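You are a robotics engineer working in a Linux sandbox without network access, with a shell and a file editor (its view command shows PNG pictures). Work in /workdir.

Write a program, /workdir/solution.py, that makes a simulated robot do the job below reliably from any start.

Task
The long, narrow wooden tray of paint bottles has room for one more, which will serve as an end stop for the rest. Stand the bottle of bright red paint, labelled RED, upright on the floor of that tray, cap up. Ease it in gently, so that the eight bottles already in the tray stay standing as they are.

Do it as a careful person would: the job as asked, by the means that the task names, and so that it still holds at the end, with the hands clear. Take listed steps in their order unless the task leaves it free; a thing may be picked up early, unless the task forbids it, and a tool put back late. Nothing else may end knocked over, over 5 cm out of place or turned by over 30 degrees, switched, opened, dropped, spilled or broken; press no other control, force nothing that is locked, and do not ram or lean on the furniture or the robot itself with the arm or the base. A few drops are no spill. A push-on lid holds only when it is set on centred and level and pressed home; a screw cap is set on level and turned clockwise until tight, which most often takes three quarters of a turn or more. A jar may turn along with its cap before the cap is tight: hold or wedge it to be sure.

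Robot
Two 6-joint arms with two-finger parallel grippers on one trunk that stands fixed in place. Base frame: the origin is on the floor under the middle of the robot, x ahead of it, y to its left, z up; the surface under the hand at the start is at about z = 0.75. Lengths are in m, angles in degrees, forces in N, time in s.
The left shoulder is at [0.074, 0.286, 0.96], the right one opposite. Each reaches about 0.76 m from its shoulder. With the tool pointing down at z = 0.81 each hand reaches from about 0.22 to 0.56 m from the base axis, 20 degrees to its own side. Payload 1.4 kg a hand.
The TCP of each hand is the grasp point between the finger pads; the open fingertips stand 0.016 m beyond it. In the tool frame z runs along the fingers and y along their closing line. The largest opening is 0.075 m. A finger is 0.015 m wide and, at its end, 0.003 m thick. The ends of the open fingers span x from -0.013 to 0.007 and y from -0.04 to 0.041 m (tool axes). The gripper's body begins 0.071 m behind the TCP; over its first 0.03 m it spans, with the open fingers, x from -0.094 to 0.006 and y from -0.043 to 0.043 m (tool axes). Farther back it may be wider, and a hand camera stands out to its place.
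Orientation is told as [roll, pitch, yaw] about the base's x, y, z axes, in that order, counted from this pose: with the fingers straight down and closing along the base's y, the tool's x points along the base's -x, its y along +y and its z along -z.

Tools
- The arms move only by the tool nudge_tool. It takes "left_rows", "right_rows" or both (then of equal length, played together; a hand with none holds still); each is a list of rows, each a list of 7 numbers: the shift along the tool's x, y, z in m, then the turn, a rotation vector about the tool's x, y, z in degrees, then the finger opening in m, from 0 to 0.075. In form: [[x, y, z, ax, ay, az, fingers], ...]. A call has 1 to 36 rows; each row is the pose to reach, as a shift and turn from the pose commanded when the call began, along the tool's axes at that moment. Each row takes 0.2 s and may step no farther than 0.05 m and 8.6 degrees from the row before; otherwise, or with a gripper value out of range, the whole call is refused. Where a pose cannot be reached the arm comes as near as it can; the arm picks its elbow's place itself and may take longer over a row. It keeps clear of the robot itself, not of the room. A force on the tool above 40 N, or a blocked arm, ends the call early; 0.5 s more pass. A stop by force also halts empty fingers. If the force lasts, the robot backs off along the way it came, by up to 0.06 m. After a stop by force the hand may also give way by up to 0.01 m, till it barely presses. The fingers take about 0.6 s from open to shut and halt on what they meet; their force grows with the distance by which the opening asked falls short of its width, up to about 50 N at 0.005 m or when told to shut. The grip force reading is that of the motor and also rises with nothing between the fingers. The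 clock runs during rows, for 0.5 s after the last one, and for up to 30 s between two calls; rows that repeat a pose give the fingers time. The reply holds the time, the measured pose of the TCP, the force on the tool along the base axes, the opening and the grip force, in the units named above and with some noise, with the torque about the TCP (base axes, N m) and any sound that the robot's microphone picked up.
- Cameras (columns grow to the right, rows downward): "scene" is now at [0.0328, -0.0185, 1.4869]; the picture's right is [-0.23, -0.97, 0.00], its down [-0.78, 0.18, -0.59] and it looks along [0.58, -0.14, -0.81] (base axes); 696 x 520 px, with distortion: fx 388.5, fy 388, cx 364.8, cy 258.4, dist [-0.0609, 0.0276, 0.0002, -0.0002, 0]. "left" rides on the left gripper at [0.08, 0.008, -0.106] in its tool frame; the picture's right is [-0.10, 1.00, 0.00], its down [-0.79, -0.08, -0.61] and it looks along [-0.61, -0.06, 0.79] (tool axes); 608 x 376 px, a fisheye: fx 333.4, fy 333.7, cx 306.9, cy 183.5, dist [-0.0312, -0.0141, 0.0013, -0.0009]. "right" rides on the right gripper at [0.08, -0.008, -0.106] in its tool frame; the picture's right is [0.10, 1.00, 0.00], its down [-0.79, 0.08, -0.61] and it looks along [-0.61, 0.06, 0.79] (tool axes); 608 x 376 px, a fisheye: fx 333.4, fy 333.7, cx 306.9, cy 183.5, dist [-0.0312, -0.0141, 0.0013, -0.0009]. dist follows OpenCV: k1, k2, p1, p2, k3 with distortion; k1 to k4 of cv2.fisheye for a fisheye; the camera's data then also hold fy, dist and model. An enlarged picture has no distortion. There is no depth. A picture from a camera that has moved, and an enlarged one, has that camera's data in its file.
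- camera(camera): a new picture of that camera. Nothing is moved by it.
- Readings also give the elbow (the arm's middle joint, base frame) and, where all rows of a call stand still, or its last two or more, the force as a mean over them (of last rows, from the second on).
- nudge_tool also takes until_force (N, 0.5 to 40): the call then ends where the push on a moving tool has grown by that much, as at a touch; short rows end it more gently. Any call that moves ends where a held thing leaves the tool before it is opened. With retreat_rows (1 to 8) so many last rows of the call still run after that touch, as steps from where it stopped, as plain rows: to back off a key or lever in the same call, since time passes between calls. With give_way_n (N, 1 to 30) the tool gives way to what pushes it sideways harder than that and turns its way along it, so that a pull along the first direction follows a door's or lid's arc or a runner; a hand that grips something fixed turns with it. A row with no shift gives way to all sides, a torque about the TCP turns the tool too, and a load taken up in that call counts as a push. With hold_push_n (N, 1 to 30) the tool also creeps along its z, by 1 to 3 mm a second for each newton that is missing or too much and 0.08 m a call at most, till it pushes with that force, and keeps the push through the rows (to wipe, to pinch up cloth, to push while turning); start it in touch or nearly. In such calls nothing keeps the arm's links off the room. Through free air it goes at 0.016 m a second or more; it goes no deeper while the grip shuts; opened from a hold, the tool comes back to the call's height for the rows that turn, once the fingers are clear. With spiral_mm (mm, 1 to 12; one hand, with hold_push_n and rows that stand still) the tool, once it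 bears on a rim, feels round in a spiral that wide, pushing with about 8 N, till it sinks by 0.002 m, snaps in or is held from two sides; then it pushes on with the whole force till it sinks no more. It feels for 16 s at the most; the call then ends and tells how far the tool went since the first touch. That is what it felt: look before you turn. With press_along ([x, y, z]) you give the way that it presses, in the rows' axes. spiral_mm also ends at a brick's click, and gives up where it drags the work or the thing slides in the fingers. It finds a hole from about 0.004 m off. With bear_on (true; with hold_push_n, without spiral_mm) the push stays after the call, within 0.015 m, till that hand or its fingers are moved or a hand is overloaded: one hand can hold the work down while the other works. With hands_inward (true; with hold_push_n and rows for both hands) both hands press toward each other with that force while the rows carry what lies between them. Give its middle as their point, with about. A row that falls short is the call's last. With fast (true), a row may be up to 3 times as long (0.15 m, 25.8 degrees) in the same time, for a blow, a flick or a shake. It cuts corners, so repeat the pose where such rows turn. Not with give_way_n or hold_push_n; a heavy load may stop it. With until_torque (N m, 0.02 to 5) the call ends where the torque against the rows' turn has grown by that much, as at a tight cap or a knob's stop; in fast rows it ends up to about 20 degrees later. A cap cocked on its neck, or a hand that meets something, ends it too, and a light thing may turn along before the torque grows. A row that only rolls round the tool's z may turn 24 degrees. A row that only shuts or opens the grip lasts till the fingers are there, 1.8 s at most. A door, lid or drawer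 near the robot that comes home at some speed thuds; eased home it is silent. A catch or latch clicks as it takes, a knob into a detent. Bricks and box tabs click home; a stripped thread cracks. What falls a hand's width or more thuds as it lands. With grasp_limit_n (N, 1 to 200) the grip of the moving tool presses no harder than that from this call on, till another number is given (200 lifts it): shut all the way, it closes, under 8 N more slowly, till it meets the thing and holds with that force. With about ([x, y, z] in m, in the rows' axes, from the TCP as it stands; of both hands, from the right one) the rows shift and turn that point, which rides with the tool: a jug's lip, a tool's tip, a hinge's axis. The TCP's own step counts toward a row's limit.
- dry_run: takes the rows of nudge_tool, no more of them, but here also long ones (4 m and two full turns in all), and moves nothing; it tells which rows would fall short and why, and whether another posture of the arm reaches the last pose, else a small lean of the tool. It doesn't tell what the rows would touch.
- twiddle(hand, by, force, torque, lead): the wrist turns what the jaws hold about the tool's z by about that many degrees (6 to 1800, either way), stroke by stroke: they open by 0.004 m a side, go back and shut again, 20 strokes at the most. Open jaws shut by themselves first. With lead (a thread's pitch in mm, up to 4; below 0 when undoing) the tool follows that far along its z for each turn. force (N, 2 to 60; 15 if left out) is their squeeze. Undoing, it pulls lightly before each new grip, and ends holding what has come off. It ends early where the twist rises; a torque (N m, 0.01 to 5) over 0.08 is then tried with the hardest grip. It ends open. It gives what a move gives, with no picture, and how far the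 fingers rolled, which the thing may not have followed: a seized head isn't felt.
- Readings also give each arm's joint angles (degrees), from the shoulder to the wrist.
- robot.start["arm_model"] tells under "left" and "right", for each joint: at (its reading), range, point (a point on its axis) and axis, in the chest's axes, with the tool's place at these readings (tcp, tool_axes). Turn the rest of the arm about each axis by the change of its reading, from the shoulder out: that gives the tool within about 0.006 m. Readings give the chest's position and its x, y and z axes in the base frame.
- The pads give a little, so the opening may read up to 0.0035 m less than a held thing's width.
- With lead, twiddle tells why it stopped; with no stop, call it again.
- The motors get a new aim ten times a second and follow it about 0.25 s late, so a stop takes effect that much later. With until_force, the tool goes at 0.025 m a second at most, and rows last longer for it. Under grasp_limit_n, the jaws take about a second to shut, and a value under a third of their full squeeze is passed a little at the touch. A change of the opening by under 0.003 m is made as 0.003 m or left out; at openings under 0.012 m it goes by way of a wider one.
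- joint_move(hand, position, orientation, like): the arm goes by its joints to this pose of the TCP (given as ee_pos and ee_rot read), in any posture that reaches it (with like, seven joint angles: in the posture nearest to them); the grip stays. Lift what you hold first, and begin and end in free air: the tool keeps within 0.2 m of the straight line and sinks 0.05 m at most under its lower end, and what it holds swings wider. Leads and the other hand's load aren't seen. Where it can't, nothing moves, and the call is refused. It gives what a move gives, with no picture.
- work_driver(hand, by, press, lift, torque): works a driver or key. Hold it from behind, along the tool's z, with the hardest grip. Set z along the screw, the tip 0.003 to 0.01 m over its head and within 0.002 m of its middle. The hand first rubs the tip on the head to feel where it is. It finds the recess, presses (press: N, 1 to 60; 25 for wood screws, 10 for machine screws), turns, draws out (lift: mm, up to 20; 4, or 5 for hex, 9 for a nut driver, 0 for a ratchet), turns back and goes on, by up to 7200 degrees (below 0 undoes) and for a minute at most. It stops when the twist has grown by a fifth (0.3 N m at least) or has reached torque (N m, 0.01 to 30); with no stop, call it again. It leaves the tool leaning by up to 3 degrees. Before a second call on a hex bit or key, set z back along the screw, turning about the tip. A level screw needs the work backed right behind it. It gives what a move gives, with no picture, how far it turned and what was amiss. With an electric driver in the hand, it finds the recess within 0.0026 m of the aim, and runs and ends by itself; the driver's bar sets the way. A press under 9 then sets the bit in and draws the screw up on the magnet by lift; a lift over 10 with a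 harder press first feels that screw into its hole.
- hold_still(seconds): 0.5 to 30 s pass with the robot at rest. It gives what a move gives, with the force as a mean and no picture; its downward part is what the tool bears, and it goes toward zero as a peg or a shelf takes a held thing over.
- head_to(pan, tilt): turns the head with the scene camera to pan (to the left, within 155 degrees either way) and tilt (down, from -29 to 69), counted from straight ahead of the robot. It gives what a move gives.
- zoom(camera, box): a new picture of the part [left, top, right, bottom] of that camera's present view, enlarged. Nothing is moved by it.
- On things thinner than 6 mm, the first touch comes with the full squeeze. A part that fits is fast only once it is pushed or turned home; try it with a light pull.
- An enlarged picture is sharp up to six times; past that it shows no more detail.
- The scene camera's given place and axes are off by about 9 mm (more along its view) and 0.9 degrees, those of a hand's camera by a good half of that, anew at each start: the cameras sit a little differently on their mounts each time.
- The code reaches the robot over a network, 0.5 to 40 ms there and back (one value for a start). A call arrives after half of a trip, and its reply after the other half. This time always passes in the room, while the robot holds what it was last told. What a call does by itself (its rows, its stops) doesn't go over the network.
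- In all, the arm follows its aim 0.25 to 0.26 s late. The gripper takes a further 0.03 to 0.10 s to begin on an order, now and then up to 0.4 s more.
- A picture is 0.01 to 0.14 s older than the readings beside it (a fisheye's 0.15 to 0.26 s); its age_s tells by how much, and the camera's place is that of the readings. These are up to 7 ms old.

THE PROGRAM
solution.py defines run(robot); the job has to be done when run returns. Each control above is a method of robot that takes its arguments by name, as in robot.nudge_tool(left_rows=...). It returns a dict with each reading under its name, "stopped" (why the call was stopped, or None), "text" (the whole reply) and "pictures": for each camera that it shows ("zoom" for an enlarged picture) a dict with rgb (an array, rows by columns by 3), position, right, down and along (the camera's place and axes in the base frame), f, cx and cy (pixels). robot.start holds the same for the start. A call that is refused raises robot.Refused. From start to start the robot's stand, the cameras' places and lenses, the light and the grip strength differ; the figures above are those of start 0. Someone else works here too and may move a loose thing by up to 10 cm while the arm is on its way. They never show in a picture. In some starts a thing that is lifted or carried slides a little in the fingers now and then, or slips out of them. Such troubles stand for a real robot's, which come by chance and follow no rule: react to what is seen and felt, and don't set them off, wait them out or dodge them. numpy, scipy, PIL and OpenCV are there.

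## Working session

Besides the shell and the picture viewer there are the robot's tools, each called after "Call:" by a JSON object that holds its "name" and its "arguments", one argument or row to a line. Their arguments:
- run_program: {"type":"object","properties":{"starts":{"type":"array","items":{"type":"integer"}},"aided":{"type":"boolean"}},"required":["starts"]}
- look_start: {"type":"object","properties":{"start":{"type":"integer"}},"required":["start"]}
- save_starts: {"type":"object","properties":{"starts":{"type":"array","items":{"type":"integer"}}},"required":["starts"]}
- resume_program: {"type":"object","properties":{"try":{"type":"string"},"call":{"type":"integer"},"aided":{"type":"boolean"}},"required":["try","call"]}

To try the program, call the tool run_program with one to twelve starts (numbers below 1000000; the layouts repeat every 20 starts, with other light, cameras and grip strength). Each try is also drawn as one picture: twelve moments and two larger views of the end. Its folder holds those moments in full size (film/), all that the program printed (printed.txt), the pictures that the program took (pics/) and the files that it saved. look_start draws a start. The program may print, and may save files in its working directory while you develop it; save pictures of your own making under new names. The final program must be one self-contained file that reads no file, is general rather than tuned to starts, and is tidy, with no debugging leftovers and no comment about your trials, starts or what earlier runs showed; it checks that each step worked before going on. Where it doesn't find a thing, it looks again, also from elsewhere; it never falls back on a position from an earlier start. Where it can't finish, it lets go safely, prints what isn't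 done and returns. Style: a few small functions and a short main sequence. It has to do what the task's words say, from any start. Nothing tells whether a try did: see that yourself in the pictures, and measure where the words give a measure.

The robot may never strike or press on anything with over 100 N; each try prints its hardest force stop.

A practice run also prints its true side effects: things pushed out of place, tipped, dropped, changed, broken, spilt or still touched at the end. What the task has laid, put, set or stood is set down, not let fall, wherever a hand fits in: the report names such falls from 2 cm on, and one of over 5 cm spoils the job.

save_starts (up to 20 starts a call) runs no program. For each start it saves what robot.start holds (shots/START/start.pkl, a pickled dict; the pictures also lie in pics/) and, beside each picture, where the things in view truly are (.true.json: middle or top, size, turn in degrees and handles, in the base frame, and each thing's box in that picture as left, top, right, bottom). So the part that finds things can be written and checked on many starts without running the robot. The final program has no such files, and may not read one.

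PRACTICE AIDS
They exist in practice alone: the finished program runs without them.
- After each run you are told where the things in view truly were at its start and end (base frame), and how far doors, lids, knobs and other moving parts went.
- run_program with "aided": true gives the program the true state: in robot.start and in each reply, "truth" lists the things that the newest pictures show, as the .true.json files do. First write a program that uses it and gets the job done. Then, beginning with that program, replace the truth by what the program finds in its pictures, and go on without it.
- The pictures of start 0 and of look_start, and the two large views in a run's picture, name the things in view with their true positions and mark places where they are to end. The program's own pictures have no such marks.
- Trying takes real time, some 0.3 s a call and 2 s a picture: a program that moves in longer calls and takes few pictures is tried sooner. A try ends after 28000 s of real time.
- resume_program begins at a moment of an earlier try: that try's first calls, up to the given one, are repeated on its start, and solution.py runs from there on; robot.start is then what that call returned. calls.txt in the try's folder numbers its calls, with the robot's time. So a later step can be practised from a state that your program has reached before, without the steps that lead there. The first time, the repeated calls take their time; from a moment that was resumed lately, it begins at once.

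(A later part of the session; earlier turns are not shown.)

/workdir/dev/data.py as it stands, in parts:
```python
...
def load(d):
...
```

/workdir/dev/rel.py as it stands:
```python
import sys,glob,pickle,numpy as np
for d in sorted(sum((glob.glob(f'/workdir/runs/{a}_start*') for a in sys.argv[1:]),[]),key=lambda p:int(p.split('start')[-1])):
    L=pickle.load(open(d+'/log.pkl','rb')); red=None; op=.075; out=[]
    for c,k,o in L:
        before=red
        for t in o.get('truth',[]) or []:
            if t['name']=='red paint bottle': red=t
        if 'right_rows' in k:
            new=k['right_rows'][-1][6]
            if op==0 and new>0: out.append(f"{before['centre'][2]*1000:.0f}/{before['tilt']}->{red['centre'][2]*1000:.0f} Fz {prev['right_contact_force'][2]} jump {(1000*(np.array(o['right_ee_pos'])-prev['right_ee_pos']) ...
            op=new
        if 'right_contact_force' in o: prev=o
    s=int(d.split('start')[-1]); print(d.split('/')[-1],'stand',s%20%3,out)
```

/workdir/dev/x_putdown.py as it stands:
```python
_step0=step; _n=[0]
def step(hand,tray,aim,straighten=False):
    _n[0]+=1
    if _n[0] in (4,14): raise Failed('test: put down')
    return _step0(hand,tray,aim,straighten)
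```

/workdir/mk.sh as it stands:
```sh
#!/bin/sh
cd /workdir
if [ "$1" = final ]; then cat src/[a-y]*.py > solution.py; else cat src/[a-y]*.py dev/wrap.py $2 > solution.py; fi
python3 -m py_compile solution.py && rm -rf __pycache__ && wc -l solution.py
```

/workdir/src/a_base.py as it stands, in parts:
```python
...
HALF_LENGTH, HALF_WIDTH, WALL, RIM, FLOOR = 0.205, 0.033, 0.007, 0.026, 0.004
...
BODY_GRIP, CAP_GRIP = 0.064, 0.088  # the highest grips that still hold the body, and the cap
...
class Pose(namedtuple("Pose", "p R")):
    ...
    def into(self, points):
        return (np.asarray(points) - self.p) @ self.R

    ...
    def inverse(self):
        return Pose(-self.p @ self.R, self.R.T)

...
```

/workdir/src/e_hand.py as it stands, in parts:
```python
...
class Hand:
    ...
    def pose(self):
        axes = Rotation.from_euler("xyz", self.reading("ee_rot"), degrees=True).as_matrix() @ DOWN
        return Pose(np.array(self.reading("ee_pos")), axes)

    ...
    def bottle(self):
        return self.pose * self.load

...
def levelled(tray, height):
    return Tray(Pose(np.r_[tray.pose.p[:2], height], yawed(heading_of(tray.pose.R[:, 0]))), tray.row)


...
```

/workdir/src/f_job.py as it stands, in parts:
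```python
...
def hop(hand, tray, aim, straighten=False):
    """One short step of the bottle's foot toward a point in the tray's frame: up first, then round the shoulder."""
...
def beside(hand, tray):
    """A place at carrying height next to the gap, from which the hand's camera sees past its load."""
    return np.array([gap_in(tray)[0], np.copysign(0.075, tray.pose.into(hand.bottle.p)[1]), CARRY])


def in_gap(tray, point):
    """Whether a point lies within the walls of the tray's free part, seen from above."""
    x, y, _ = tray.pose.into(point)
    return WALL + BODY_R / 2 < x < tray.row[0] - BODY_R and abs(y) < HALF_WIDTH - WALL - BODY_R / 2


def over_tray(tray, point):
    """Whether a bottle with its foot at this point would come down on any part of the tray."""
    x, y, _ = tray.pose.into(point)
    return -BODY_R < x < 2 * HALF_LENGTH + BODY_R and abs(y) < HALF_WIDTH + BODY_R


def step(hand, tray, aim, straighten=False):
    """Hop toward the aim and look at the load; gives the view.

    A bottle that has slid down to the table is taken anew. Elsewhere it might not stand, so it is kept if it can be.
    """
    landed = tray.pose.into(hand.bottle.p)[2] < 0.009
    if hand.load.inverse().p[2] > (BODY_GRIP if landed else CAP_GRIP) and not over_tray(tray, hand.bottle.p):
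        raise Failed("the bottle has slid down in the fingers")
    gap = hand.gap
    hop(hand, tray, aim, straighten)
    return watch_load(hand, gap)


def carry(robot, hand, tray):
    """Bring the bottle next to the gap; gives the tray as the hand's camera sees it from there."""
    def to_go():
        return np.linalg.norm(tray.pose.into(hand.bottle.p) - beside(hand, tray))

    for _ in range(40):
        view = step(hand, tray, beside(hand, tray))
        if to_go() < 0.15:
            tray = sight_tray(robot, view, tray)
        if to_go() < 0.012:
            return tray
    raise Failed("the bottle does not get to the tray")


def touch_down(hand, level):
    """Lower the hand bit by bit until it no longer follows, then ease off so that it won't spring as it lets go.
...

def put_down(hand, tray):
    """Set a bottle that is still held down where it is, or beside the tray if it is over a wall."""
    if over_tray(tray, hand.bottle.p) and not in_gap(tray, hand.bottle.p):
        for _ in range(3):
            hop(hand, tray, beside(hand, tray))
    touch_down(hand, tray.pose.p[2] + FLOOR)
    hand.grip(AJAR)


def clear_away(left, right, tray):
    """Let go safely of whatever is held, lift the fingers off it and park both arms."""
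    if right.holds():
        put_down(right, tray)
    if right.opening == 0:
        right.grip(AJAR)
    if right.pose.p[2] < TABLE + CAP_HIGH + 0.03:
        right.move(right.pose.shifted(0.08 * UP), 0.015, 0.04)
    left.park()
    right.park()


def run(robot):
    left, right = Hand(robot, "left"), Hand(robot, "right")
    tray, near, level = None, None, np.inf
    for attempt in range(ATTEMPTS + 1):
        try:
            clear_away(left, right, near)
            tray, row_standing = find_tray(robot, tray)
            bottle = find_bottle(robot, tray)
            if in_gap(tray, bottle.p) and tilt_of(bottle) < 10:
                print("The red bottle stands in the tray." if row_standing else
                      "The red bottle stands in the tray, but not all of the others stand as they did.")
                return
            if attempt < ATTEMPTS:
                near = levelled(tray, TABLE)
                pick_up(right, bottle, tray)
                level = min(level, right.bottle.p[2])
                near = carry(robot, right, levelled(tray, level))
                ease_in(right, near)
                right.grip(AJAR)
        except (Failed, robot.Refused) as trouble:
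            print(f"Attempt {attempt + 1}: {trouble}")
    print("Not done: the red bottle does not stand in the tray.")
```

```bash
cd /workdir; cp -r src src_v10; python3 - <<'E'
p='src/f_job.py'; s=open(p).read()
s=s.replace('''def in_gap(tray, point):''','''def to_go(hand, tray):
    return np.linalg.norm(tray.pose.into(hand.bottle.p) - beside(hand, tray))


def landed(hand, tray):
    """Whether the held bottle is down on the table or on the tray's floor."""
    return tray.pose.into(hand.bottle.p)[2] < 0.009


def in_gap(tray, point):''')
s=s.replace('''    landed = tray.pose.into(hand.bottle.p)[2] < 0.009
    if hand.load.inverse().p[2] > (BODY_GRIP if landed else CAP_GRIP) and not over_tray(tray, hand.bottle.p):
''','''    highest = BODY_GRIP if landed(hand, tray) else CAP_GRIP
    if hand.load.inverse().p[2] > highest and not over_tray(tray, hand.bottle.p):
''')
s=s.replace('''    def to_go():
        return np.linalg.norm(tray.pose.into(hand.bottle.p) - beside(hand, tray))

''','')
s=s.replace('to_go() <','to_go(hand, tray) <')
old=s[s.index('def put_down'):s.index('def clear_away')]
s=s.replace(old,'''def put_down(hand, tray):
    """Set a bottle that is still held down where it is, or beside the tray if a wall or another thing is under it."""
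    level = tray.pose.p[2] + FLOOR
    if in_gap(tray, hand.bottle.p) or not over_tray(tray, hand.bottle.p):
        touch_down(hand, level)
    if not landed(hand, tray):
        for _ in range(20):
            if to_go(hand, tray) > 0.012:
                hop(hand, tray, beside(hand, tray))
        touch_down(hand, level)


''')
s=s.replace('''                near = carry(robot, right, levelled(tray, level))
''','''                near = levelled(tray, level)
                near = carry(robot, right, near)
''')
open(p,'w').write(s)
E
sed -n '/^def put_down/,$p' src/f_job.py; awk 'length>120' src/*.py; ./mk.sh dev dev/x_putdown.py
```

```text
def put_down(hand, tray):
    """Set a bottle that is still held down where it is, or beside the tray if a wall or another thing is under it."""
    level = tray.pose.p[2] + FLOOR
    if in_gap(tray, hand.bottle.p) or not over_tray(tray, hand.bottle.p):
        touch_down(hand, level)
    if not landed(hand, tray):
        for _ in range(20):
            if to_go(hand, tray) > 0.012:
                hop(hand, tray, beside(hand, tray))
        touch_down(hand, level)


def clear_away(left, right, tray):
    """Let go safely of whatever is held, lift the fingers off it and park both arms."""
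    if right.holds():
        put_down(right, tray)
    if right.opening == 0:
        right.grip(AJAR)
    if right.pose.p[2] < TABLE + CAP_HIGH + 0.03:
        right.move(right.pose.shifted(0.08 * UP), 0.015, 0.04)
    left.park()
    right.park()


def run(robot):
    left, right = Hand(robot, "left"), Hand(robot, "right")
    tray, near, level = None, None, np.inf
    for attempt in range(ATTEMPTS + 1):
        try:
            clear_away(left, right, near)
            tray, row_standing = find_tray(robot, tray)
            bottle = find_bottle(robot, tray)
            if in_gap(tray, bottle.p) and tilt_of(bottle) < 10:
                print("The red bottle stands in the tray." if row_standing else
                      "The red bottle stands in the tray, but not all of the others stand as they did.")
                return
            if attempt < ATTEMPTS:
                near = levelled(tray, TABLE)
                pick_up(right, bottle, tray)
                level = min(level, right.bottle.p[2])
                near = levelled(tray, level)
                near = carry(robot, right, near)
                ease_in(right, near)
                right.grip(AJAR)
        except (Failed, robot.Refused) as trouble:
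            print(f"Attempt {attempt + 1}: {trouble}")
    print("Not done: the red bottle does not stand in the tray.")
873 solution.py
```

Call:
{"name": "run_program", "arguments": {
  "starts": [6,7,8],
  "aided": true
}}

```text
start 6: the program ran to its end; ended at 125 s after 135 calls; force stops 0; side effects: none; picture: runs/026_start6/film.png
truly, at the start (base frame, m): red paint bottle middle [0.44, -0.359, 0.793], turned 111.0 degrees; bottle tray top [0.495, 0.212, 0.754], turned -135.0 degrees; brown paint flip lid middle [0.416, 0.133, 0.849], turned to -0.0 degrees (shut 0.0, open 150.0); brown paint bottle cap middle [0.416, 0.133, 0.836], turned -135.0 degrees; black paint flip lid middle [0.445, 0.162, 0.849], turned to -0.0 degrees (shut 0.0, open 150.0); black paint bottle cap middle [0.445, 0.162, 0.836], turned -135.0 degrees; brown paint bottle middle [0.416, 0.133, 0.797], turned -135.0 degrees; white paint flip lid middle [0.474, 0.191, 0.849], turned to -0.0 degrees (shut 0.0, open 150.0); white paint bottle cap middle [0.474, 0.191, 0.836], turned -135.0 degrees; black paint bottle middle [0.445, 0.162, 0.797], turned -135.0 degrees; white paint bottle middle [0.474, 0.191, 0.797], turned -135.0 degrees; pink paint flip lid middle [0.502, 0.22, 0.849], turned to -0.0 degrees (shut 0.0, open 150.0); pink paint bottle cap middle [0.503, 0.22, 0.836], turned -135.0 degrees; rubber stamp middle [0.191, -0.728, 0.913], turned -125.0 degrees; pink paint bottle middle [0.503, 0.22, 0.797], turned -135.0 degrees; rose window painting middle [0.344, -0.459, 0.758], turned -138.0 degrees
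truly, at the end (base frame, m): red paint bottle middle [0.379, 0.099, 0.797], turned 164.0 degrees; rubber stamp middle [0.191, -0.728, 0.913], turned -125.0 degrees; rose window painting middle [0.344, -0.459, 0.758], turned -138.0 degrees; yellow paint flip lid middle [0.515, -0.432, 0.845], turned to -0.0 degrees (shut 0.0, open 150.0); yellow paint bottle cap middle [0.515, -0.432, 0.832], turned -178.0 degrees; orange-tipped pen cap middle [0.435, -0.397, 0.755], turned 119.0 degrees; orange-tipped pen middle [0.407, -0.349, 0.755], turned 119.0 degrees; short dotting tool middle [0.461, -0.561, 0.754], turned -17.0 degrees; mount-board title card middle [0.088, -0.795, 0.881], turned -139.0 degrees; yellow paint bottle middle [0.515, -0.432, 0.793], turned -178.0 degrees; teal paint flip lid middle [0.536, -0.365, 0.845], turned to -0.0 degrees (shut 0.0, open 150.0); teal paint bottle cap middle [0.536, -0.365, 0.832], turned 143.0 degrees; ink pad lid middle [0.18, -0.859, 0.894], turned to -0.0 degrees (shut 0.0, open 175.0); ink pad middle [0.18, -0.859, 0.886], turned -135.0 degrees; pink paint flip lid middle [0.503, 0.22, 0.849], turned to -0.0 degrees (shut 0.0, open 150.0); white paint flip lid middle [0.474, 0.191, 0.849], turned to -0.0 degrees (shut 0.0, open 150.0)
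truly, parts that move: brown paint flip lid turns from 0 (shut) to 150 (open) degrees: -0 at the start, -0 to -0 on the way, -0 at the end; black paint flip lid turns from 0 (shut) to 150 (open) degrees: -0 at the start, -0 to -0 on the way, -0 at the end; white paint flip lid turns from 0 (shut) to 150 (open) degrees: -0 at the start, -0 to -0 on the way, -0 at the end; pink paint flip lid turns from 0 (shut) to 150 (open) degrees: -0 at the start, -0 to -0 on the way, -0 at the end; red paint flip lid turns from 0 (shut) to 150 (open) degrees: -0 at the start, -0 to -0 on the way, -0 at the end; yellow paint flip lid turns from 0 (shut) to 150 (open) degrees: -0 at the start, -0 to -0 on the way, -0 at the end; teal paint flip lid turns from 0 (shut) to 150 (open) degrees: -0 at the start, -0 to -0 on the way, -0 at the end; ink pad lid turns from 0 (shut) to 175 (open) degrees: -0 at the start, -0 to -0 on the way, -0 at the end
Attempt 1: test: put down
Attempt 2: test: put down
The red bottle stands in the tray.

start 7: the program ran to its end; ended at 123 s after 133 calls; force stops 0; side effects: none; picture: runs/026_start7/film.png
truly, at the start (base frame, m): red paint bottle middle [0.476, -0.324, 0.793], turned 111.0 degrees; bottle tray top [0.53, 0.247, 0.754], turned -135.0 degrees; rubber stamp middle [0.226, -0.693, 0.913], turned -125.0 degrees; rose window painting middle [0.379, -0.424, 0.758], turned -138.0 degrees; brown paint flip lid middle [0.451, 0.169, 0.849], turned to -0.0 degrees (shut 0.0, open 150.0); short dotting tool middle [0.496, -0.526, 0.754], turned -17.0 degrees; brown paint bottle cap middle [0.451, 0.168, 0.836], turned -135.0 degrees; brown paint bottle middle [0.451, 0.168, 0.797], turned -135.0 degrees;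 red paint flip lid middle [0.476, -0.324, 0.845], turned to -0.0 degrees (shut 0.0, open 150.0); mount-board title card middle [0.124, -0.76, 0.881], turned -139.0 degrees; red paint bottle cap middle [0.476, -0.324, 0.832], turned 111.0 degrees; yellow paint flip lid middle [0.55, -0.396, 0.845], turned to -0.0 degrees (shut 0.0, open 150.0); yellow paint bottle cap middle [0.55, -0.397, 0.832], turned -178.0 degrees; orange-tipped pen cap middle [0.471, -0.361, 0.755], turned 119.0 degrees; ink pad lid middle [0.215, -0.823, 0.894], turned to -0.0 degrees (shut 0.0, open 175.0); ink pad middle [0.216, -0.824, 0.886], turned -135.0 degrees
truly, at the end (base frame, m): red paint bottle middle [0.414, 0.126, 0.797], turned 162.0 degrees; rubber stamp middle [0.226, -0.693, 0.913], turned -125.0 degrees; rose window painting middle [0.379, -0.424, 0.758], turned -138.0 degrees; mount-board title card middle [0.124, -0.76, 0.881], turned -139.0 degrees; ink pad lid middle [0.215, -0.823, 0.894], turned to -0.0 degrees (shut 0.0, open 175.0); short dotting tool middle [0.496, -0.526, 0.754], turned -17.0 degrees; yellow paint flip lid middle [0.55, -0.396, 0.845], turned to -0.0 degrees (shut 0.0, open 150.0); ink pad middle [0.216, -0.824, 0.886], turned -135.0 degrees; orange-tipped pen cap middle [0.47, -0.362, 0.755], turned 119.0 degrees; yellow paint bottle cap middle [0.55, -0.397, 0.832], turned -178.0 degrees; orange-tipped pen middle [0.442, -0.314, 0.755], turned 119.0 degrees; card drawer middle [0.179, -0.767, 0.771], slid to 0.0 (shut 0.0, open 0.24); white paint flip lid middle [0.509, 0.227, 0.849], turned to -0.0 degrees (shut 0.0, open 150.0); black paint flip lid middle [0.48, 0.198, 0.849], turned to -0.0 degrees (shut 0.0, open 150.0); yellow paint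 bottle middle [0.55, -0.397, 0.793], turned -178.0 degrees; pink paint flip lid middle [0.538, 0.256, 0.849], turned to -0.0 degrees (shut 0.0, open 150.0)
truly, parts that move: brown paint flip lid turns from 0 (shut) to 150 (open) degrees: -0 at the start, -0 to -0 on the way, -0 at the end; red paint flip lid turns from 0 (shut) to 150 (open) degrees: -0 at the start, -0 to -0 on the way, -0 at the end; yellow paint flip lid turns from 0 (shut) to 150 (open) degrees: -0 at the start, -0 to -0 on the way, -0 at the end; ink pad lid turns from 0 (shut) to 175 (open) degrees: -0 at the start, -0 to -0 on the way, -0 at the end; card drawer slides from 0 (shut) to 240 (open) mm: 0 at the start, 0 to 0 on the way, 0 at the end; white paint flip lid turns from 0 (shut) to 150 (open) degrees: -0 at the start, -0 to -0 on the way, -0 at the end; teal paint flip lid turns from 0 (shut) to 150 (open) degrees: -0 at the start, -0 to -0 on the way, -0 at the end; black paint flip lid turns from 0 (shut) to 150 (open) degrees: -0 at the start, -0 to -0 on the way, -0 at the end
Attempt 1: test: put down
Attempt 2: test: put down
The red bottle stands in the tray.

start 8: the program ran to its end; ended at 128 s after 135 calls; force stops 0; side effects: none; picture: runs/026_start8/film.png
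truly, at the start (base frame, m): red paint bottle middle [0.476, -0.253, 0.793], turned 111.0 degrees; bottle tray top [0.53, 0.318, 0.754], turned -135.0 degrees; rubber stamp middle [0.226, -0.622, 0.913], turned -125.0 degrees; brown paint flip lid middle [0.451, 0.239, 0.849], turned to -0.0 degrees (shut 0.0, open 150.0); brown paint bottle cap middle [0.451, 0.239, 0.836], turned -135.0 degrees; black paint flip lid middle [0.48, 0.268, 0.849], turned to -0.0 degrees (shut 0.0, open 150.0); brown paint bottle middle [0.451, 0.239, 0.797], turned -135.0 degrees; black paint bottle cap middle [0.48, 0.268, 0.836], turned -135.0 degrees; rose window painting middle [0.379, -0.353, 0.758], turned -138.0 degrees; mount-board title card middle [0.124, -0.689, 0.881], turned -139.0 degrees; black paint bottle middle [0.48, 0.268, 0.797], turned -135.0 degrees; white paint flip lid middle [0.509, 0.297, 0.849], turned to -0.0 degrees (shut 0.0, open 150.0); white paint bottle cap middle [0.509, 0.297, 0.836], turned -135.0 degrees; ink pad lid middle [0.215, -0.753, 0.894], turned to -0.0 degrees (shut 0.0, open 175.0); ink pad middle [0.216, -0.753, 0.886], turned -135.0 degrees; short dotting tool middle [0.496, -0.455, 0.754], turned -17.0 degrees
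truly, at the end (base frame, m): red paint bottle middle [0.415, 0.205, 0.797], turned 159.0 degrees; rubber stamp middle [0.226, -0.622, 0.913], turned -125.0 degrees; mount-board title card middle [0.124, -0.689, 0.881], turned -139.0 degrees; ink pad lid middle [0.215, -0.753, 0.894], turned to -0.0 degrees (shut 0.0, open 175.0); ink pad middle [0.216, -0.753, 0.886], turned -135.0 degrees; card drawer middle [0.179, -0.697, 0.771], slid to 0.0 (shut 0.0, open 0.24); rose window painting middle [0.379, -0.353, 0.758], turned -138.0 degrees; short dotting tool middle [0.496, -0.455, 0.754], turned -17.0 degrees; black paint flip lid middle [0.48, 0.268, 0.849], turned to -0.0 degrees (shut 0.0, open 150.0); brown paint flip lid middle [0.451, 0.239, 0.849], turned to -0.0 degrees (shut 0.0, open 150.0); white paint flip lid middle [0.509, 0.297, 0.849], turned to -0.0 degrees (shut 0.0, open 150.0); black paint bottle cap middle [0.48, 0.268, 0.836], turned -135.0 degrees; brown paint bottle cap middle [0.451, 0.239, 0.836], turned -135.0 degrees; red paint flip lid middle [0.415, 0.205, 0.849], turned to -0.0 degrees (shut 0.0, open 150.0); white paint bottle cap middle [0.509, 0.297, 0.836], turned -135.0 degrees; red paint bottle cap middle [0.415, 0.205, 0.836], turned 159.0 degrees
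truly, parts that move: brown paint flip lid turns from 0 (shut) to 150 (open) degrees: -0 at the start, -0 to -0 on the way, -0 at the end; black paint flip lid turns from 0 (shut) to 150 (open) degrees: -0 at the start, -0 to -0 on the way, -0 at the end; white paint flip lid turns from 0 (shut) to 150 (open) degrees: -0 at the start, -0 to -0 on the way, -0 at the end; ink pad lid turns from 0 (shut) to 175 (open) degrees: -0 at the start, -0 to -0 on the way, -0 at the end; red paint flip lid turns from 0 (shut) to 150 (open) degrees: -0 at the start, -0 to -0 on the way, -0 at the end; card drawer slides from 0 (shut) to 240 (open) mm: 0 at the start, 0 to 0 on the way, 0 at the end; yellow paint flip lid turns from 0 (shut) to 150 (open) degrees: -0 at the start, -0 to -0 on the way, -0 at the end; pink paint flip lid turns from 0 (shut) to 150 (open) degrees: -0 at the start, -0 to -0 on the way, -0 at the end
Attempt 1: test: put down
Attempt 2: test: put down
The red bottle stands in the tray.
```

```bash
cd /workdir; python3 dev/rel.py 026; for s in 6 7 8; do echo start $s; grep -E "^==" runs/026_start$s/dbg.txt | tr '\n' ' '; echo; done; grep -n -A30 "== put_down" runs/026_start7/dbg.txt | cut -c1-150 | head -50
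```

```text
026_start6 stand 0 ['794/4->793 Fz 0.3 jump [-1. -1. -1.]', '797/2->797 Fz -0.9 jump [-2. -2. -2.]']
026_start7 stand 1 ['794/4->793 Fz 1.5 jump [ 0. -0. -0.]', '797/1->797 Fz 1.6 jump [-1. -1. -1.]']
026_start8 stand 2 ['793/1->793 Fz -1.4 jump [-2. -2. -2.]', '797/0->797 Fz 0.6 jump [-0. -1. -1.]']
start 6
== clear_away == find_tray == find_bottle == pick_up == carry == clear_away == put_down == touch_down == touch_down == find_tray == find_bottle == pick_up == carry == ease_in == clear_away == put_down == touch_down == find_tray == find_bottle 
start 7
== clear_away == find_tray == find_bottle == pick_up == carry == clear_away == put_down == touch_down == touch_down == find_tray == find_bottle == pick_up == carry == ease_in == clear_away == put_down == touch_down == find_tray == find_bottle 
start 8
== clear_away == find_tray == find_bottle == pick_up == carry == clear_away == put_down == touch_down == touch_down == find_tray == find_bottle == pick_up == carry == ease_in == clear_away == put_down == touch_down == find_tray == find_bottle 
40:== put_down
41-== touch_down
42-      truth red [0.493, -0.299, 0.833] 0
43-[29] right t 25.6 at [ 497.4 -299.4  837.9] err [-0.4  1.2  0.1] rot [-0.1, -45.1, -0.1] gap 0.029 51.8 
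44-      truth red [0.497, -0.299, 0.833] 1
45-[30] right t 26.3 at [ 501.8 -300.2  837.7] err [4.  0.4 3.8] rot [-0.1, -46.2, -0.2] gap 0.029 52.0 
46-      truth red [0.496, -0.299, 0.828] 1
47-[31] right t 27.0 at [ 501.  -299.4  833.1] err [-0.8  0.8 -0.6] rot [-0.1, -46.0, -0.1] gap 0.029 52.1 
48-      truth red [0.494, -0.299, 0.824] 1
49-[32] right t 27.8 at [ 498.7 -300.3  829. ] err [ 0.9  0.3 -0.1] rot [-0.1, -45.7, -0.2] gap 0.029 51.5 
50-      truth red [0.493, -0.299, 0.819] 1
51-[33] right t 28.5 at [ 497.7 -300.6  824.7] err [-0.1  0.  -0.3] rot [-0.1, -45.5, -0.2] gap 0.029 51.7 
52-      truth red [0.493, -0.299, 0.816] 1
53-[34] right t 29.2 at [ 497.4 -300.7  820.6] err [-0.4 -0.1 -0.1] rot [-0.1, -45.5, -0.2] gap 0.029 51.5 
54-      truth red [0.493, -0.299, 0.812] 1
55-[35] right t 29.9 at [ 497.9 -300.8  817.4] err [ 0.1 -0.2  0.8] rot [-0.1, -45.6, -0.2] gap 0.029 51.7 
56-      truth red [0.493, -0.299, 0.808] 1
57-[36] right t 30.6 at [ 497.3 -300.5  813.5] err [-0.5  0.1  0.1] rot [-0.1, -45.5, -0.2] gap 0.029 52.2 
58-      truth red [0.498, -0.299, 0.808] 2
59-[37] right t 31.4 at [ 502.  -300.6  813.1] err [ 4.2 -0.   3.6] rot [-0.1, -46.9, -0.2] gap 0.029 51.7 
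60-      truth red [0.501, -0.299, 0.808] 3
61-[38] right t 32.1 at [ 505.  -300.5  812.8] err [3.  0.1 3.7] rot [-0.1, -47.7, -0.2] gap 0.029 51.9 
62-      truth red [0.503, -0.299, 0.808] 3
63-[39] right t 32.8 at [ 507.  -300.4  812.9] err [2.  0.1 4.1] rot [-0.1, -48.2, -0.2] gap 0.029 51.2 
64-      truth red [0.507, -0.299, 0.808] 3
65-[40] right t 33.5 at [ 511.  -300.2  813. ] err [4.  0.2 4.1] rot [-0.1, -49.3, -0.2] gap 0.029 51.5 
66-      truth red [0.51, -0.3, 0.808] 2
67-[41] right t 34.2 at [ 514.6 -300.6  812.5] err [ 3.6 -0.4  3.5] rot [-0.1, -50.2, -0.3] gap 0.0288 51.1 
68-      truth red [0.514, -0.3, 0.808] 2
69-[42] right t 34.9 at [ 517.9 -300.8  812.6] err [ 3.3 -0.2  4.1] rot [-0.1, -51.2, -0.3] gap 0.0288 50.4 
70-      truth red [0.506, -0.3, 0.808] 2
--
217:== put_down
218-== touch_down
219-      truth red [0.411, 0.12, 0.809] 1
220-[115] right t 105.4 at [418.2 124.5 814.8] err [ 0.7 -0.7  0.5] rot [0.2, -44.3, 49.3] gap 0.0286 51.8 
221-      truth red [0.412, 0.121, 0.806] 0
222-[116] right t 106.2 at [418.7 126.2 812. ] err [1.2 1.  1.2] rot [0.3, -44.8, 49.4] gap 0.0286 51.9 
223-      truth red [0.41, 0.121, 0.802] 0
224-[117] right t 106.9 at [417.2 125.8 807.9] err [-0.3  0.6 -0.1] rot [0.3, -44.7, 49.5] gap 0.0286 52.7 
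225-      truth red [0.41, 0.12, 0.797] 1
226-[118] right t 107.7 at [416.7 125.3 802.8] err [-0.8  0.1 -1.1] rot [0.2, -44.4, 49.5] gap 0.0286 52.4 
227-      truth red [0.411, 0.122, 0.797] 0
228-[119] right t 108.4 at [418.1 126.5 802.6] err [0.6 1.3 3.8] rot [0.2, -44.9, 49.5] gap 0.0286 51.9 
229-      truth red [0.412, 0.123, 0.797] 0
230-[120] right t 109.1 at [419.1 127.7 802.3] err [1.  1.2 3.7] rot [0.2, -45.3, 49.5] gap 0.0286 52.1 
231-      truth red [0.414, 0.125, 0.797] 1
232-[121] right t 109.8 at [420.7 129.3 802.3] err [1.6 1.6 4. ] rot [0.3, -45.9, 49.4] gap 0.0286 52.5 
233-[122] right t 110.5 at [420.8 129.3 802.8] err [ 0.1  0.  -7.5] rot [0.3, -46.0, 49.4] gap 0.0286 51.8 
234-      truth red [0.414, 0.126, 0.797] 0
```

View /workdir/runs/026_start7/film.png

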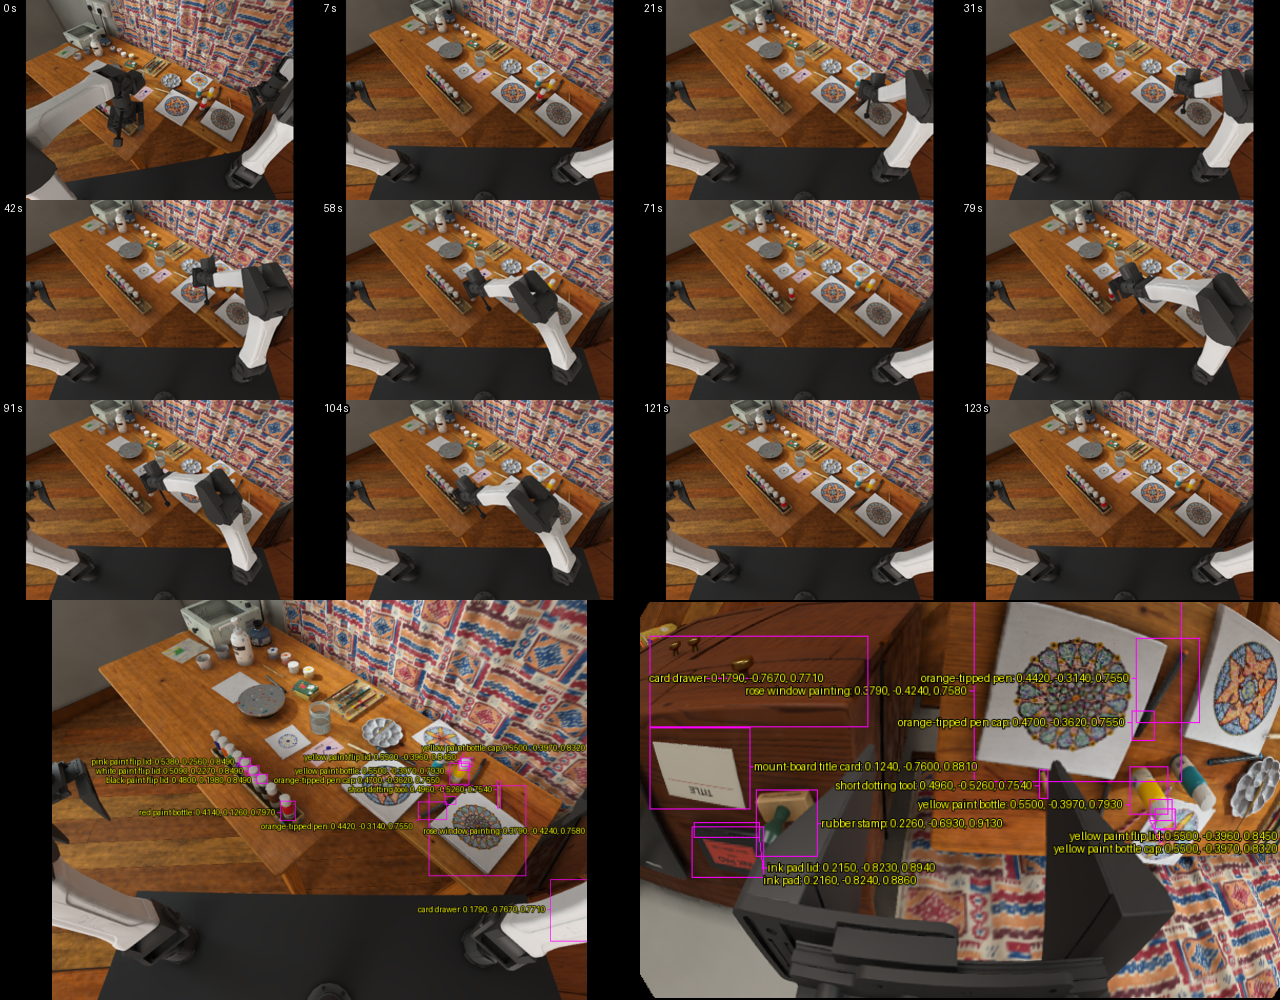

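```bash
cd /workdir; ./mk.sh final; cp solution.py final_v11.py; cp -r src src_v11; awk 'length>120' solution.py; grep -n -i -E "truth|open\(|pickle|debug|trial|print" solution.py; python3 -m pyflakes solution.py 2>&1 | head
```

```text
811 solution.py
798:                print("The red bottle stands in the tray." if row_standing else
810:            print(f"Attempt {attempt + 1}: {trouble}")
811:    print("Not done: the red bottle does not stand in the tray.")
python3.13: No module named pyflakes
```

Call:
{"name": "run_program", "arguments": {
  "starts": [200,201,202,203,204,205,206,207,208,209,210,211]
}}

```text
start 200: the program ran to its end; ended at 127 s after 143 calls; force stops 0; side effects: none; picture: runs/027_start200/film.png
truly, at the start (base frame, m): red paint bottle middle [0.44, -0.359, 0.793], turned 111.0 degrees; bottle tray top [0.495, 0.212, 0.754], turned -135.0 degrees; brown paint flip lid middle [0.416, 0.133, 0.849], turned to -0.0 degrees (shut 0.0, open 150.0); red paint flip lid middle [0.441, -0.359, 0.845], turned to -0.0 degrees (shut 0.0, open 150.0); red paint bottle cap middle [0.44, -0.359, 0.832], turned 111.0 degrees; brown paint bottle cap middle [0.416, 0.133, 0.836], turned -135.0 degrees; butterfly painting middle [0.484, -0.205, 0.758], turned -135.0 degrees; black paint flip lid middle [0.445, 0.162, 0.849], turned to -0.0 degrees (shut 0.0, open 150.0); orange-tipped pen middle [0.407, -0.349, 0.755], turned 119.0 degrees; black paint bottle cap middle [0.445, 0.162, 0.836], turned -135.0 degrees; brown paint bottle middle [0.416, 0.133, 0.797], turned -135.0 degrees; teal paint flip lid middle [0.536, -0.365, 0.845], turned to -0.0 degrees (shut 0.0, open 150.0); white paint flip lid middle [0.474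, 0.191, 0.849], turned to -0.0 degrees (shut 0.0, open 150.0); teal paint bottle cap middle [0.536, -0.365, 0.832], turned 143.0 degrees; white paint bottle cap middle [0.474, 0.191, 0.836], turned -135.0 degrees; black paint bottle middle [0.445, 0.162, 0.797], turned -135.0 degrees
truly, at the end (base frame, m): red paint bottle middle [0.386, 0.102, 0.797], turned 173.0 degrees; rubber stamp middle [0.191, -0.728, 0.913], turned -125.0 degrees; rose window painting middle [0.344, -0.459, 0.758], turned -138.0 degrees; yellow paint flip lid middle [0.515, -0.432, 0.845], turned to -0.0 degrees (shut 0.0, open 150.0); yellow paint bottle cap middle [0.515, -0.432, 0.832], turned -178.0 degrees; orange-tipped pen cap middle [0.435, -0.397, 0.755], turned 119.0 degrees; orange-tipped pen middle [0.406, -0.349, 0.755], turned 119.0 degrees; short dotting tool middle [0.461, -0.561, 0.754], turned -17.0 degrees; yellow paint bottle middle [0.515, -0.432, 0.793], turned -178.0 degrees; teal paint flip lid middle [0.536, -0.365, 0.845], turned to -0.0 degrees (shut 0.0, open 150.0); mount-board title card middle [0.088, -0.795, 0.881], turned -139.0 degrees; teal paint bottle cap middle [0.536, -0.365, 0.832], turned 143.0 degrees; ink pad lid middle [0.18, -0.859, 0.894], turned to -0.0 degrees (shut 0.0, open 175.0); red-tipped pen middle [0.54, -0.513, 0.755], turned 143.0 degrees; teal paint bottle middle [0.536, -0.365, 0.793], turned 143.0 degrees; ink pad middle [0.18, -0.859, 0.886], turned -135.0 degrees
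truly, parts that move: brown paint flip lid turns from 0 (shut) to 150 (open) degrees: -0 at the start, -0 to -0 on the way, -0 at the end; red paint flip lid turns from 0 (shut) to 150 (open) degrees: -0 at the start, -0 to -0 on the way, -0 at the end; black paint flip lid turns from 0 (shut) to 150 (open) degrees: -0 at the start, -0 to -0 on the way, -0 at the end; teal paint flip lid turns from 0 (shut) to 150 (open) degrees: -0 at the start, -0 to -0 on the way, -0 at the end; white paint flip lid turns from 0 (shut) to 150 (open) degrees: -0 at the start, -0 to -0 on the way, -0 at the end; yellow paint flip lid turns from 0 (shut) to 150 (open) degrees: -0 at the start, -0 to -0 on the way, -0 at the end; ink pad lid turns from 0 (shut) to 175 (open) degrees: -0 at the start, -0 to -0 on the way, -0 at the end; card drawer slides from 0 (shut) to 240 (open) mm: 0 at the start, 0 to 0 on the way, 0 at the end
Attempt 1: the hand's camera does not find the tray
The red bottle stands in the tray.

start 201: the program ran to its end; ended at 77 s after 86 calls; force stops 0; side effects: none; picture: runs/027_start201/film.png
truly, at the start (base frame, m): red paint bottle middle [0.476, -0.324, 0.793], turned 111.0 degrees; bottle tray top [0.53, 0.247, 0.754], turned -135.0 degrees; brown paint flip lid middle [0.451, 0.169, 0.849], turned to -0.0 degrees (shut 0.0, open 150.0); brown paint bottle cap middle [0.451, 0.168, 0.836], turned -135.0 degrees; black paint flip lid middle [0.48, 0.198, 0.849], turned to -0.0 degrees (shut 0.0, open 150.0); rubber stamp middle [0.226, -0.693, 0.913], turned -125.0 degrees; black paint bottle cap middle [0.48, 0.197, 0.836], turned -135.0 degrees; brown paint bottle middle [0.451, 0.168, 0.797], turned -135.0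 degrees; white paint flip lid middle [0.509, 0.227, 0.849], turned to -0.0 degrees (shut 0.0, open 150.0); white paint bottle cap middle [0.509, 0.226, 0.836], turned -135.0 degrees; black paint bottle middle [0.48, 0.197, 0.797], turned -135.0 degrees; rose window painting middle [0.379, -0.424, 0.758], turned -138.0 degrees; pink paint flip lid middle [0.538, 0.256, 0.849], turned to -0.0 degrees (shut 0.0, open 150.0); white paint bottle middle [0.509, 0.226, 0.797], turned -135.0 degrees; pink paint bottle cap middle [0.538, 0.255, 0.836], turned -135.0 degrees; short dotting tool middle [0.496, -0.526, 0.754], turned -17.0 degrees
truly, at the end (base frame, m): red paint bottle middle [0.419, 0.137, 0.797], turned 163.0 degrees; rubber stamp middle [0.226, -0.693, 0.913], turned -125.0 degrees; rose window painting middle [0.379, -0.424, 0.758], turned -138.0 degrees; mount-board title card middle [0.124, -0.76, 0.881], turned -139.0 degrees; ink pad lid middle [0.215, -0.823, 0.894], turned to -0.0 degrees (shut 0.0, open 175.0); short dotting tool middle [0.496, -0.526, 0.754], turned -17.0 degrees; yellow paint flip lid middle [0.55, -0.396, 0.845], turned to -0.0 degrees (shut 0.0, open 150.0); ink pad middle [0.216, -0.824, 0.886], turned -135.0 degrees; orange-tipped pen cap middle [0.47, -0.362, 0.755], turned 119.0 degrees; yellow paint bottle cap middle [0.55, -0.397, 0.832], turned -178.0 degrees; orange-tipped pen middle [0.442, -0.314, 0.755], turned 119.0 degrees; card drawer middle [0.179, -0.767, 0.771], slid to 0.0 (shut 0.0, open 0.24); white paint flip lid middle [0.509, 0.227, 0.849], turned to -0.0 degrees (shut 0.0, open 150.0); yellow paint bottle middle [0.55, -0.397, 0.793], turned -178.0 degrees; black paint flip lid middle [0.48, 0.198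, 0.849], turned to -0.0 degrees (shut 0.0, open 150.0); pink paint flip lid middle [0.538, 0.256, 0.849], turned to -0.0 degrees (shut 0.0, open 150.0)
truly, parts that move: brown paint flip lid turns from 0 (shut) to 150 (open) degrees: -0 at the start, -0 to -0 on the way, -0 at the end; black paint flip lid turns from 0 (shut) to 150 (open) degrees: -0 at the start, -0 to -0 on the way, -0 at the end; white paint flip lid turns from 0 (shut) to 150 (open) degrees: -0 at the start, -0 to -0 on the way, -0 at the end; pink paint flip lid turns from 0 (shut) to 150 (open) degrees: -0 at the start, -0 to -0 on the way, -0 at the end; red paint flip lid turns from 0 (shut) to 150 (open) degrees: -0 at the start, -0 to -0 on the way, -0 at the end; ink pad lid turns from 0 (shut) to 175 (open) degrees: -0 at the start, -0 to -0 on the way, -0 at the end; yellow paint flip lid turns from 0 (shut) to 150 (open) degrees: -0 at the start, -0 to -0 on the way, -0 at the end; card drawer slides from 0 (shut) to 240 (open) mm: 0 at the start, 0 to 0 on the way, 0 at the end
The red bottle stands in the tray.

start 202: the program ran to its end; ended at 75 s after 81 calls; force stops 0; side effects: none; picture: runs/027_start202/film.png
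truly, at the start (base frame, m): red paint bottle middle [0.476, -0.253, 0.793], turned 111.0 degrees; brown paint flip lid middle [0.451, 0.239, 0.849], turned to -0.0 degrees (shut 0.0, open 150.0); brown paint bottle cap middle [0.451, 0.239, 0.836], turned -135.0 degrees; black paint flip lid middle [0.48, 0.268, 0.849], turned to -0.0 degrees (shut 0.0, open 150.0); brown paint bottle middle [0.451, 0.239, 0.797], turned -135.0 degrees; black paint bottle cap middle [0.48, 0.268, 0.836], turned -135.0 degrees; black paint bottle middle [0.48, 0.268, 0.797], turned -135.0 degrees; white paint flip lid middle [0.509, 0.297, 0.849], turned to -0.0 degrees (shut 0.0, open 150.0); white paint bottle cap middle [0.509, 0.297, 0.836], turned -135.0 degrees; red paint flip lid middle [0.476, -0.253, 0.845], turned to -0.0 degrees (shut 0.0, open 150.0); red paint bottle cap middle [0.476, -0.253, 0.832], turned 111.0 degrees; white paint bottle middle [0.509, 0.297, 0.797], turned -135.0 degrees; orange-tipped pen middle [0.443, -0.243, 0.755], turned 119.0 degrees; pink paint flip lid middle [0.538, 0.326, 0.849], turned to -0.0 degrees (shut 0.0, open 150.0); pink paint bottle cap middle [0.538, 0.326, 0.836], turned -135.0 degrees; butterfly painting middle [0.519, -0.099, 0.758], turned -135.0 degrees
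truly, at the end (base frame, m): red paint bottle middle [0.413, 0.205, 0.797], turned 164.0 degrees; rubber stamp middle [0.226, -0.622, 0.913], turned -125.0 degrees; mount-board title card middle [0.124, -0.689, 0.881], turned -139.0 degrees; ink pad lid middle [0.215, -0.753, 0.894], turned to -0.0 degrees (shut 0.0, open 175.0); ink pad middle [0.216, -0.753, 0.886], turned -135.0 degrees; rose window painting middle [0.379, -0.353, 0.758], turned -138.0 degrees; card drawer middle [0.179, -0.697, 0.771], slid to 0.0 (shut 0.0, open 0.24); brown paint flip lid middle [0.451, 0.239, 0.849], turned to -0.0 degrees (shut 0.0, open 150.0); black paint flip lid middle [0.48, 0.268, 0.849], turned to -0.0 degrees (shut 0.0, open 150.0); red paint flip lid middle [0.413, 0.205, 0.849], turned to -0.0 degrees (shut 0.0, open 150.0); brown paint bottle cap middle [0.451, 0.239, 0.836], turned -135.0 degrees; white paint flip lid middle [0.509, 0.297, 0.849], turned to -0.0 degrees (shut 0.0, open 150.0); black paint bottle cap middle [0.48, 0.268, 0.836], turned -135.0 degrees; red paint bottle cap middle [0.413, 0.205, 0.836], turned 164.0 degrees; white paint bottle cap middle [0.509, 0.297, 0.836], turned -135.0 degrees; pink paint flip lid middle [0.538, 0.326, 0.849], turned to -0.0 degrees (shut 0.0, open 150.0)
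truly, parts that move: brown paint flip lid turns from 0 (shut) to 150 (open) degrees: -0 at the start, -0 to -0 on the way, -0 at the end; black paint flip lid turns from 0 (shut) to 150 (open) degrees: -0 at the start, -0 to -0 on the way, -0 at the end; white paint flip lid turns from 0 (shut) to 150 (open) degrees: -0 at the start, -0 to -0 on the way, -0 at the end; red paint flip lid turns from 0 (shut) to 150 (open) degrees: -0 at the start, -0 to -0 on the way, -0 at the end; pink paint flip lid turns from 0 (shut) to 150 (open) degrees: -0 at the start, -0 to -0 on the way, -0 at the end; teal paint flip lid turns from 0 (shut) to 150 (open) degrees: -0 at the start, -0 to -0 on the way, -0 at the end; yellow paint flip lid turns from 0 (shut) to 150 (open) degrees: -0 at the start, -0 to -0 on the way, -0 at the end; card drawer slides from 0 (shut) to 240 (open) mm: 0 at the start, 0 to 0 on the way, 0 at the end
The red bottle stands in the tray.

start 203: the program ran to its end; ended at 74 s after 80 calls; force stops 0; side effects: none; picture: runs/027_start203/film.png
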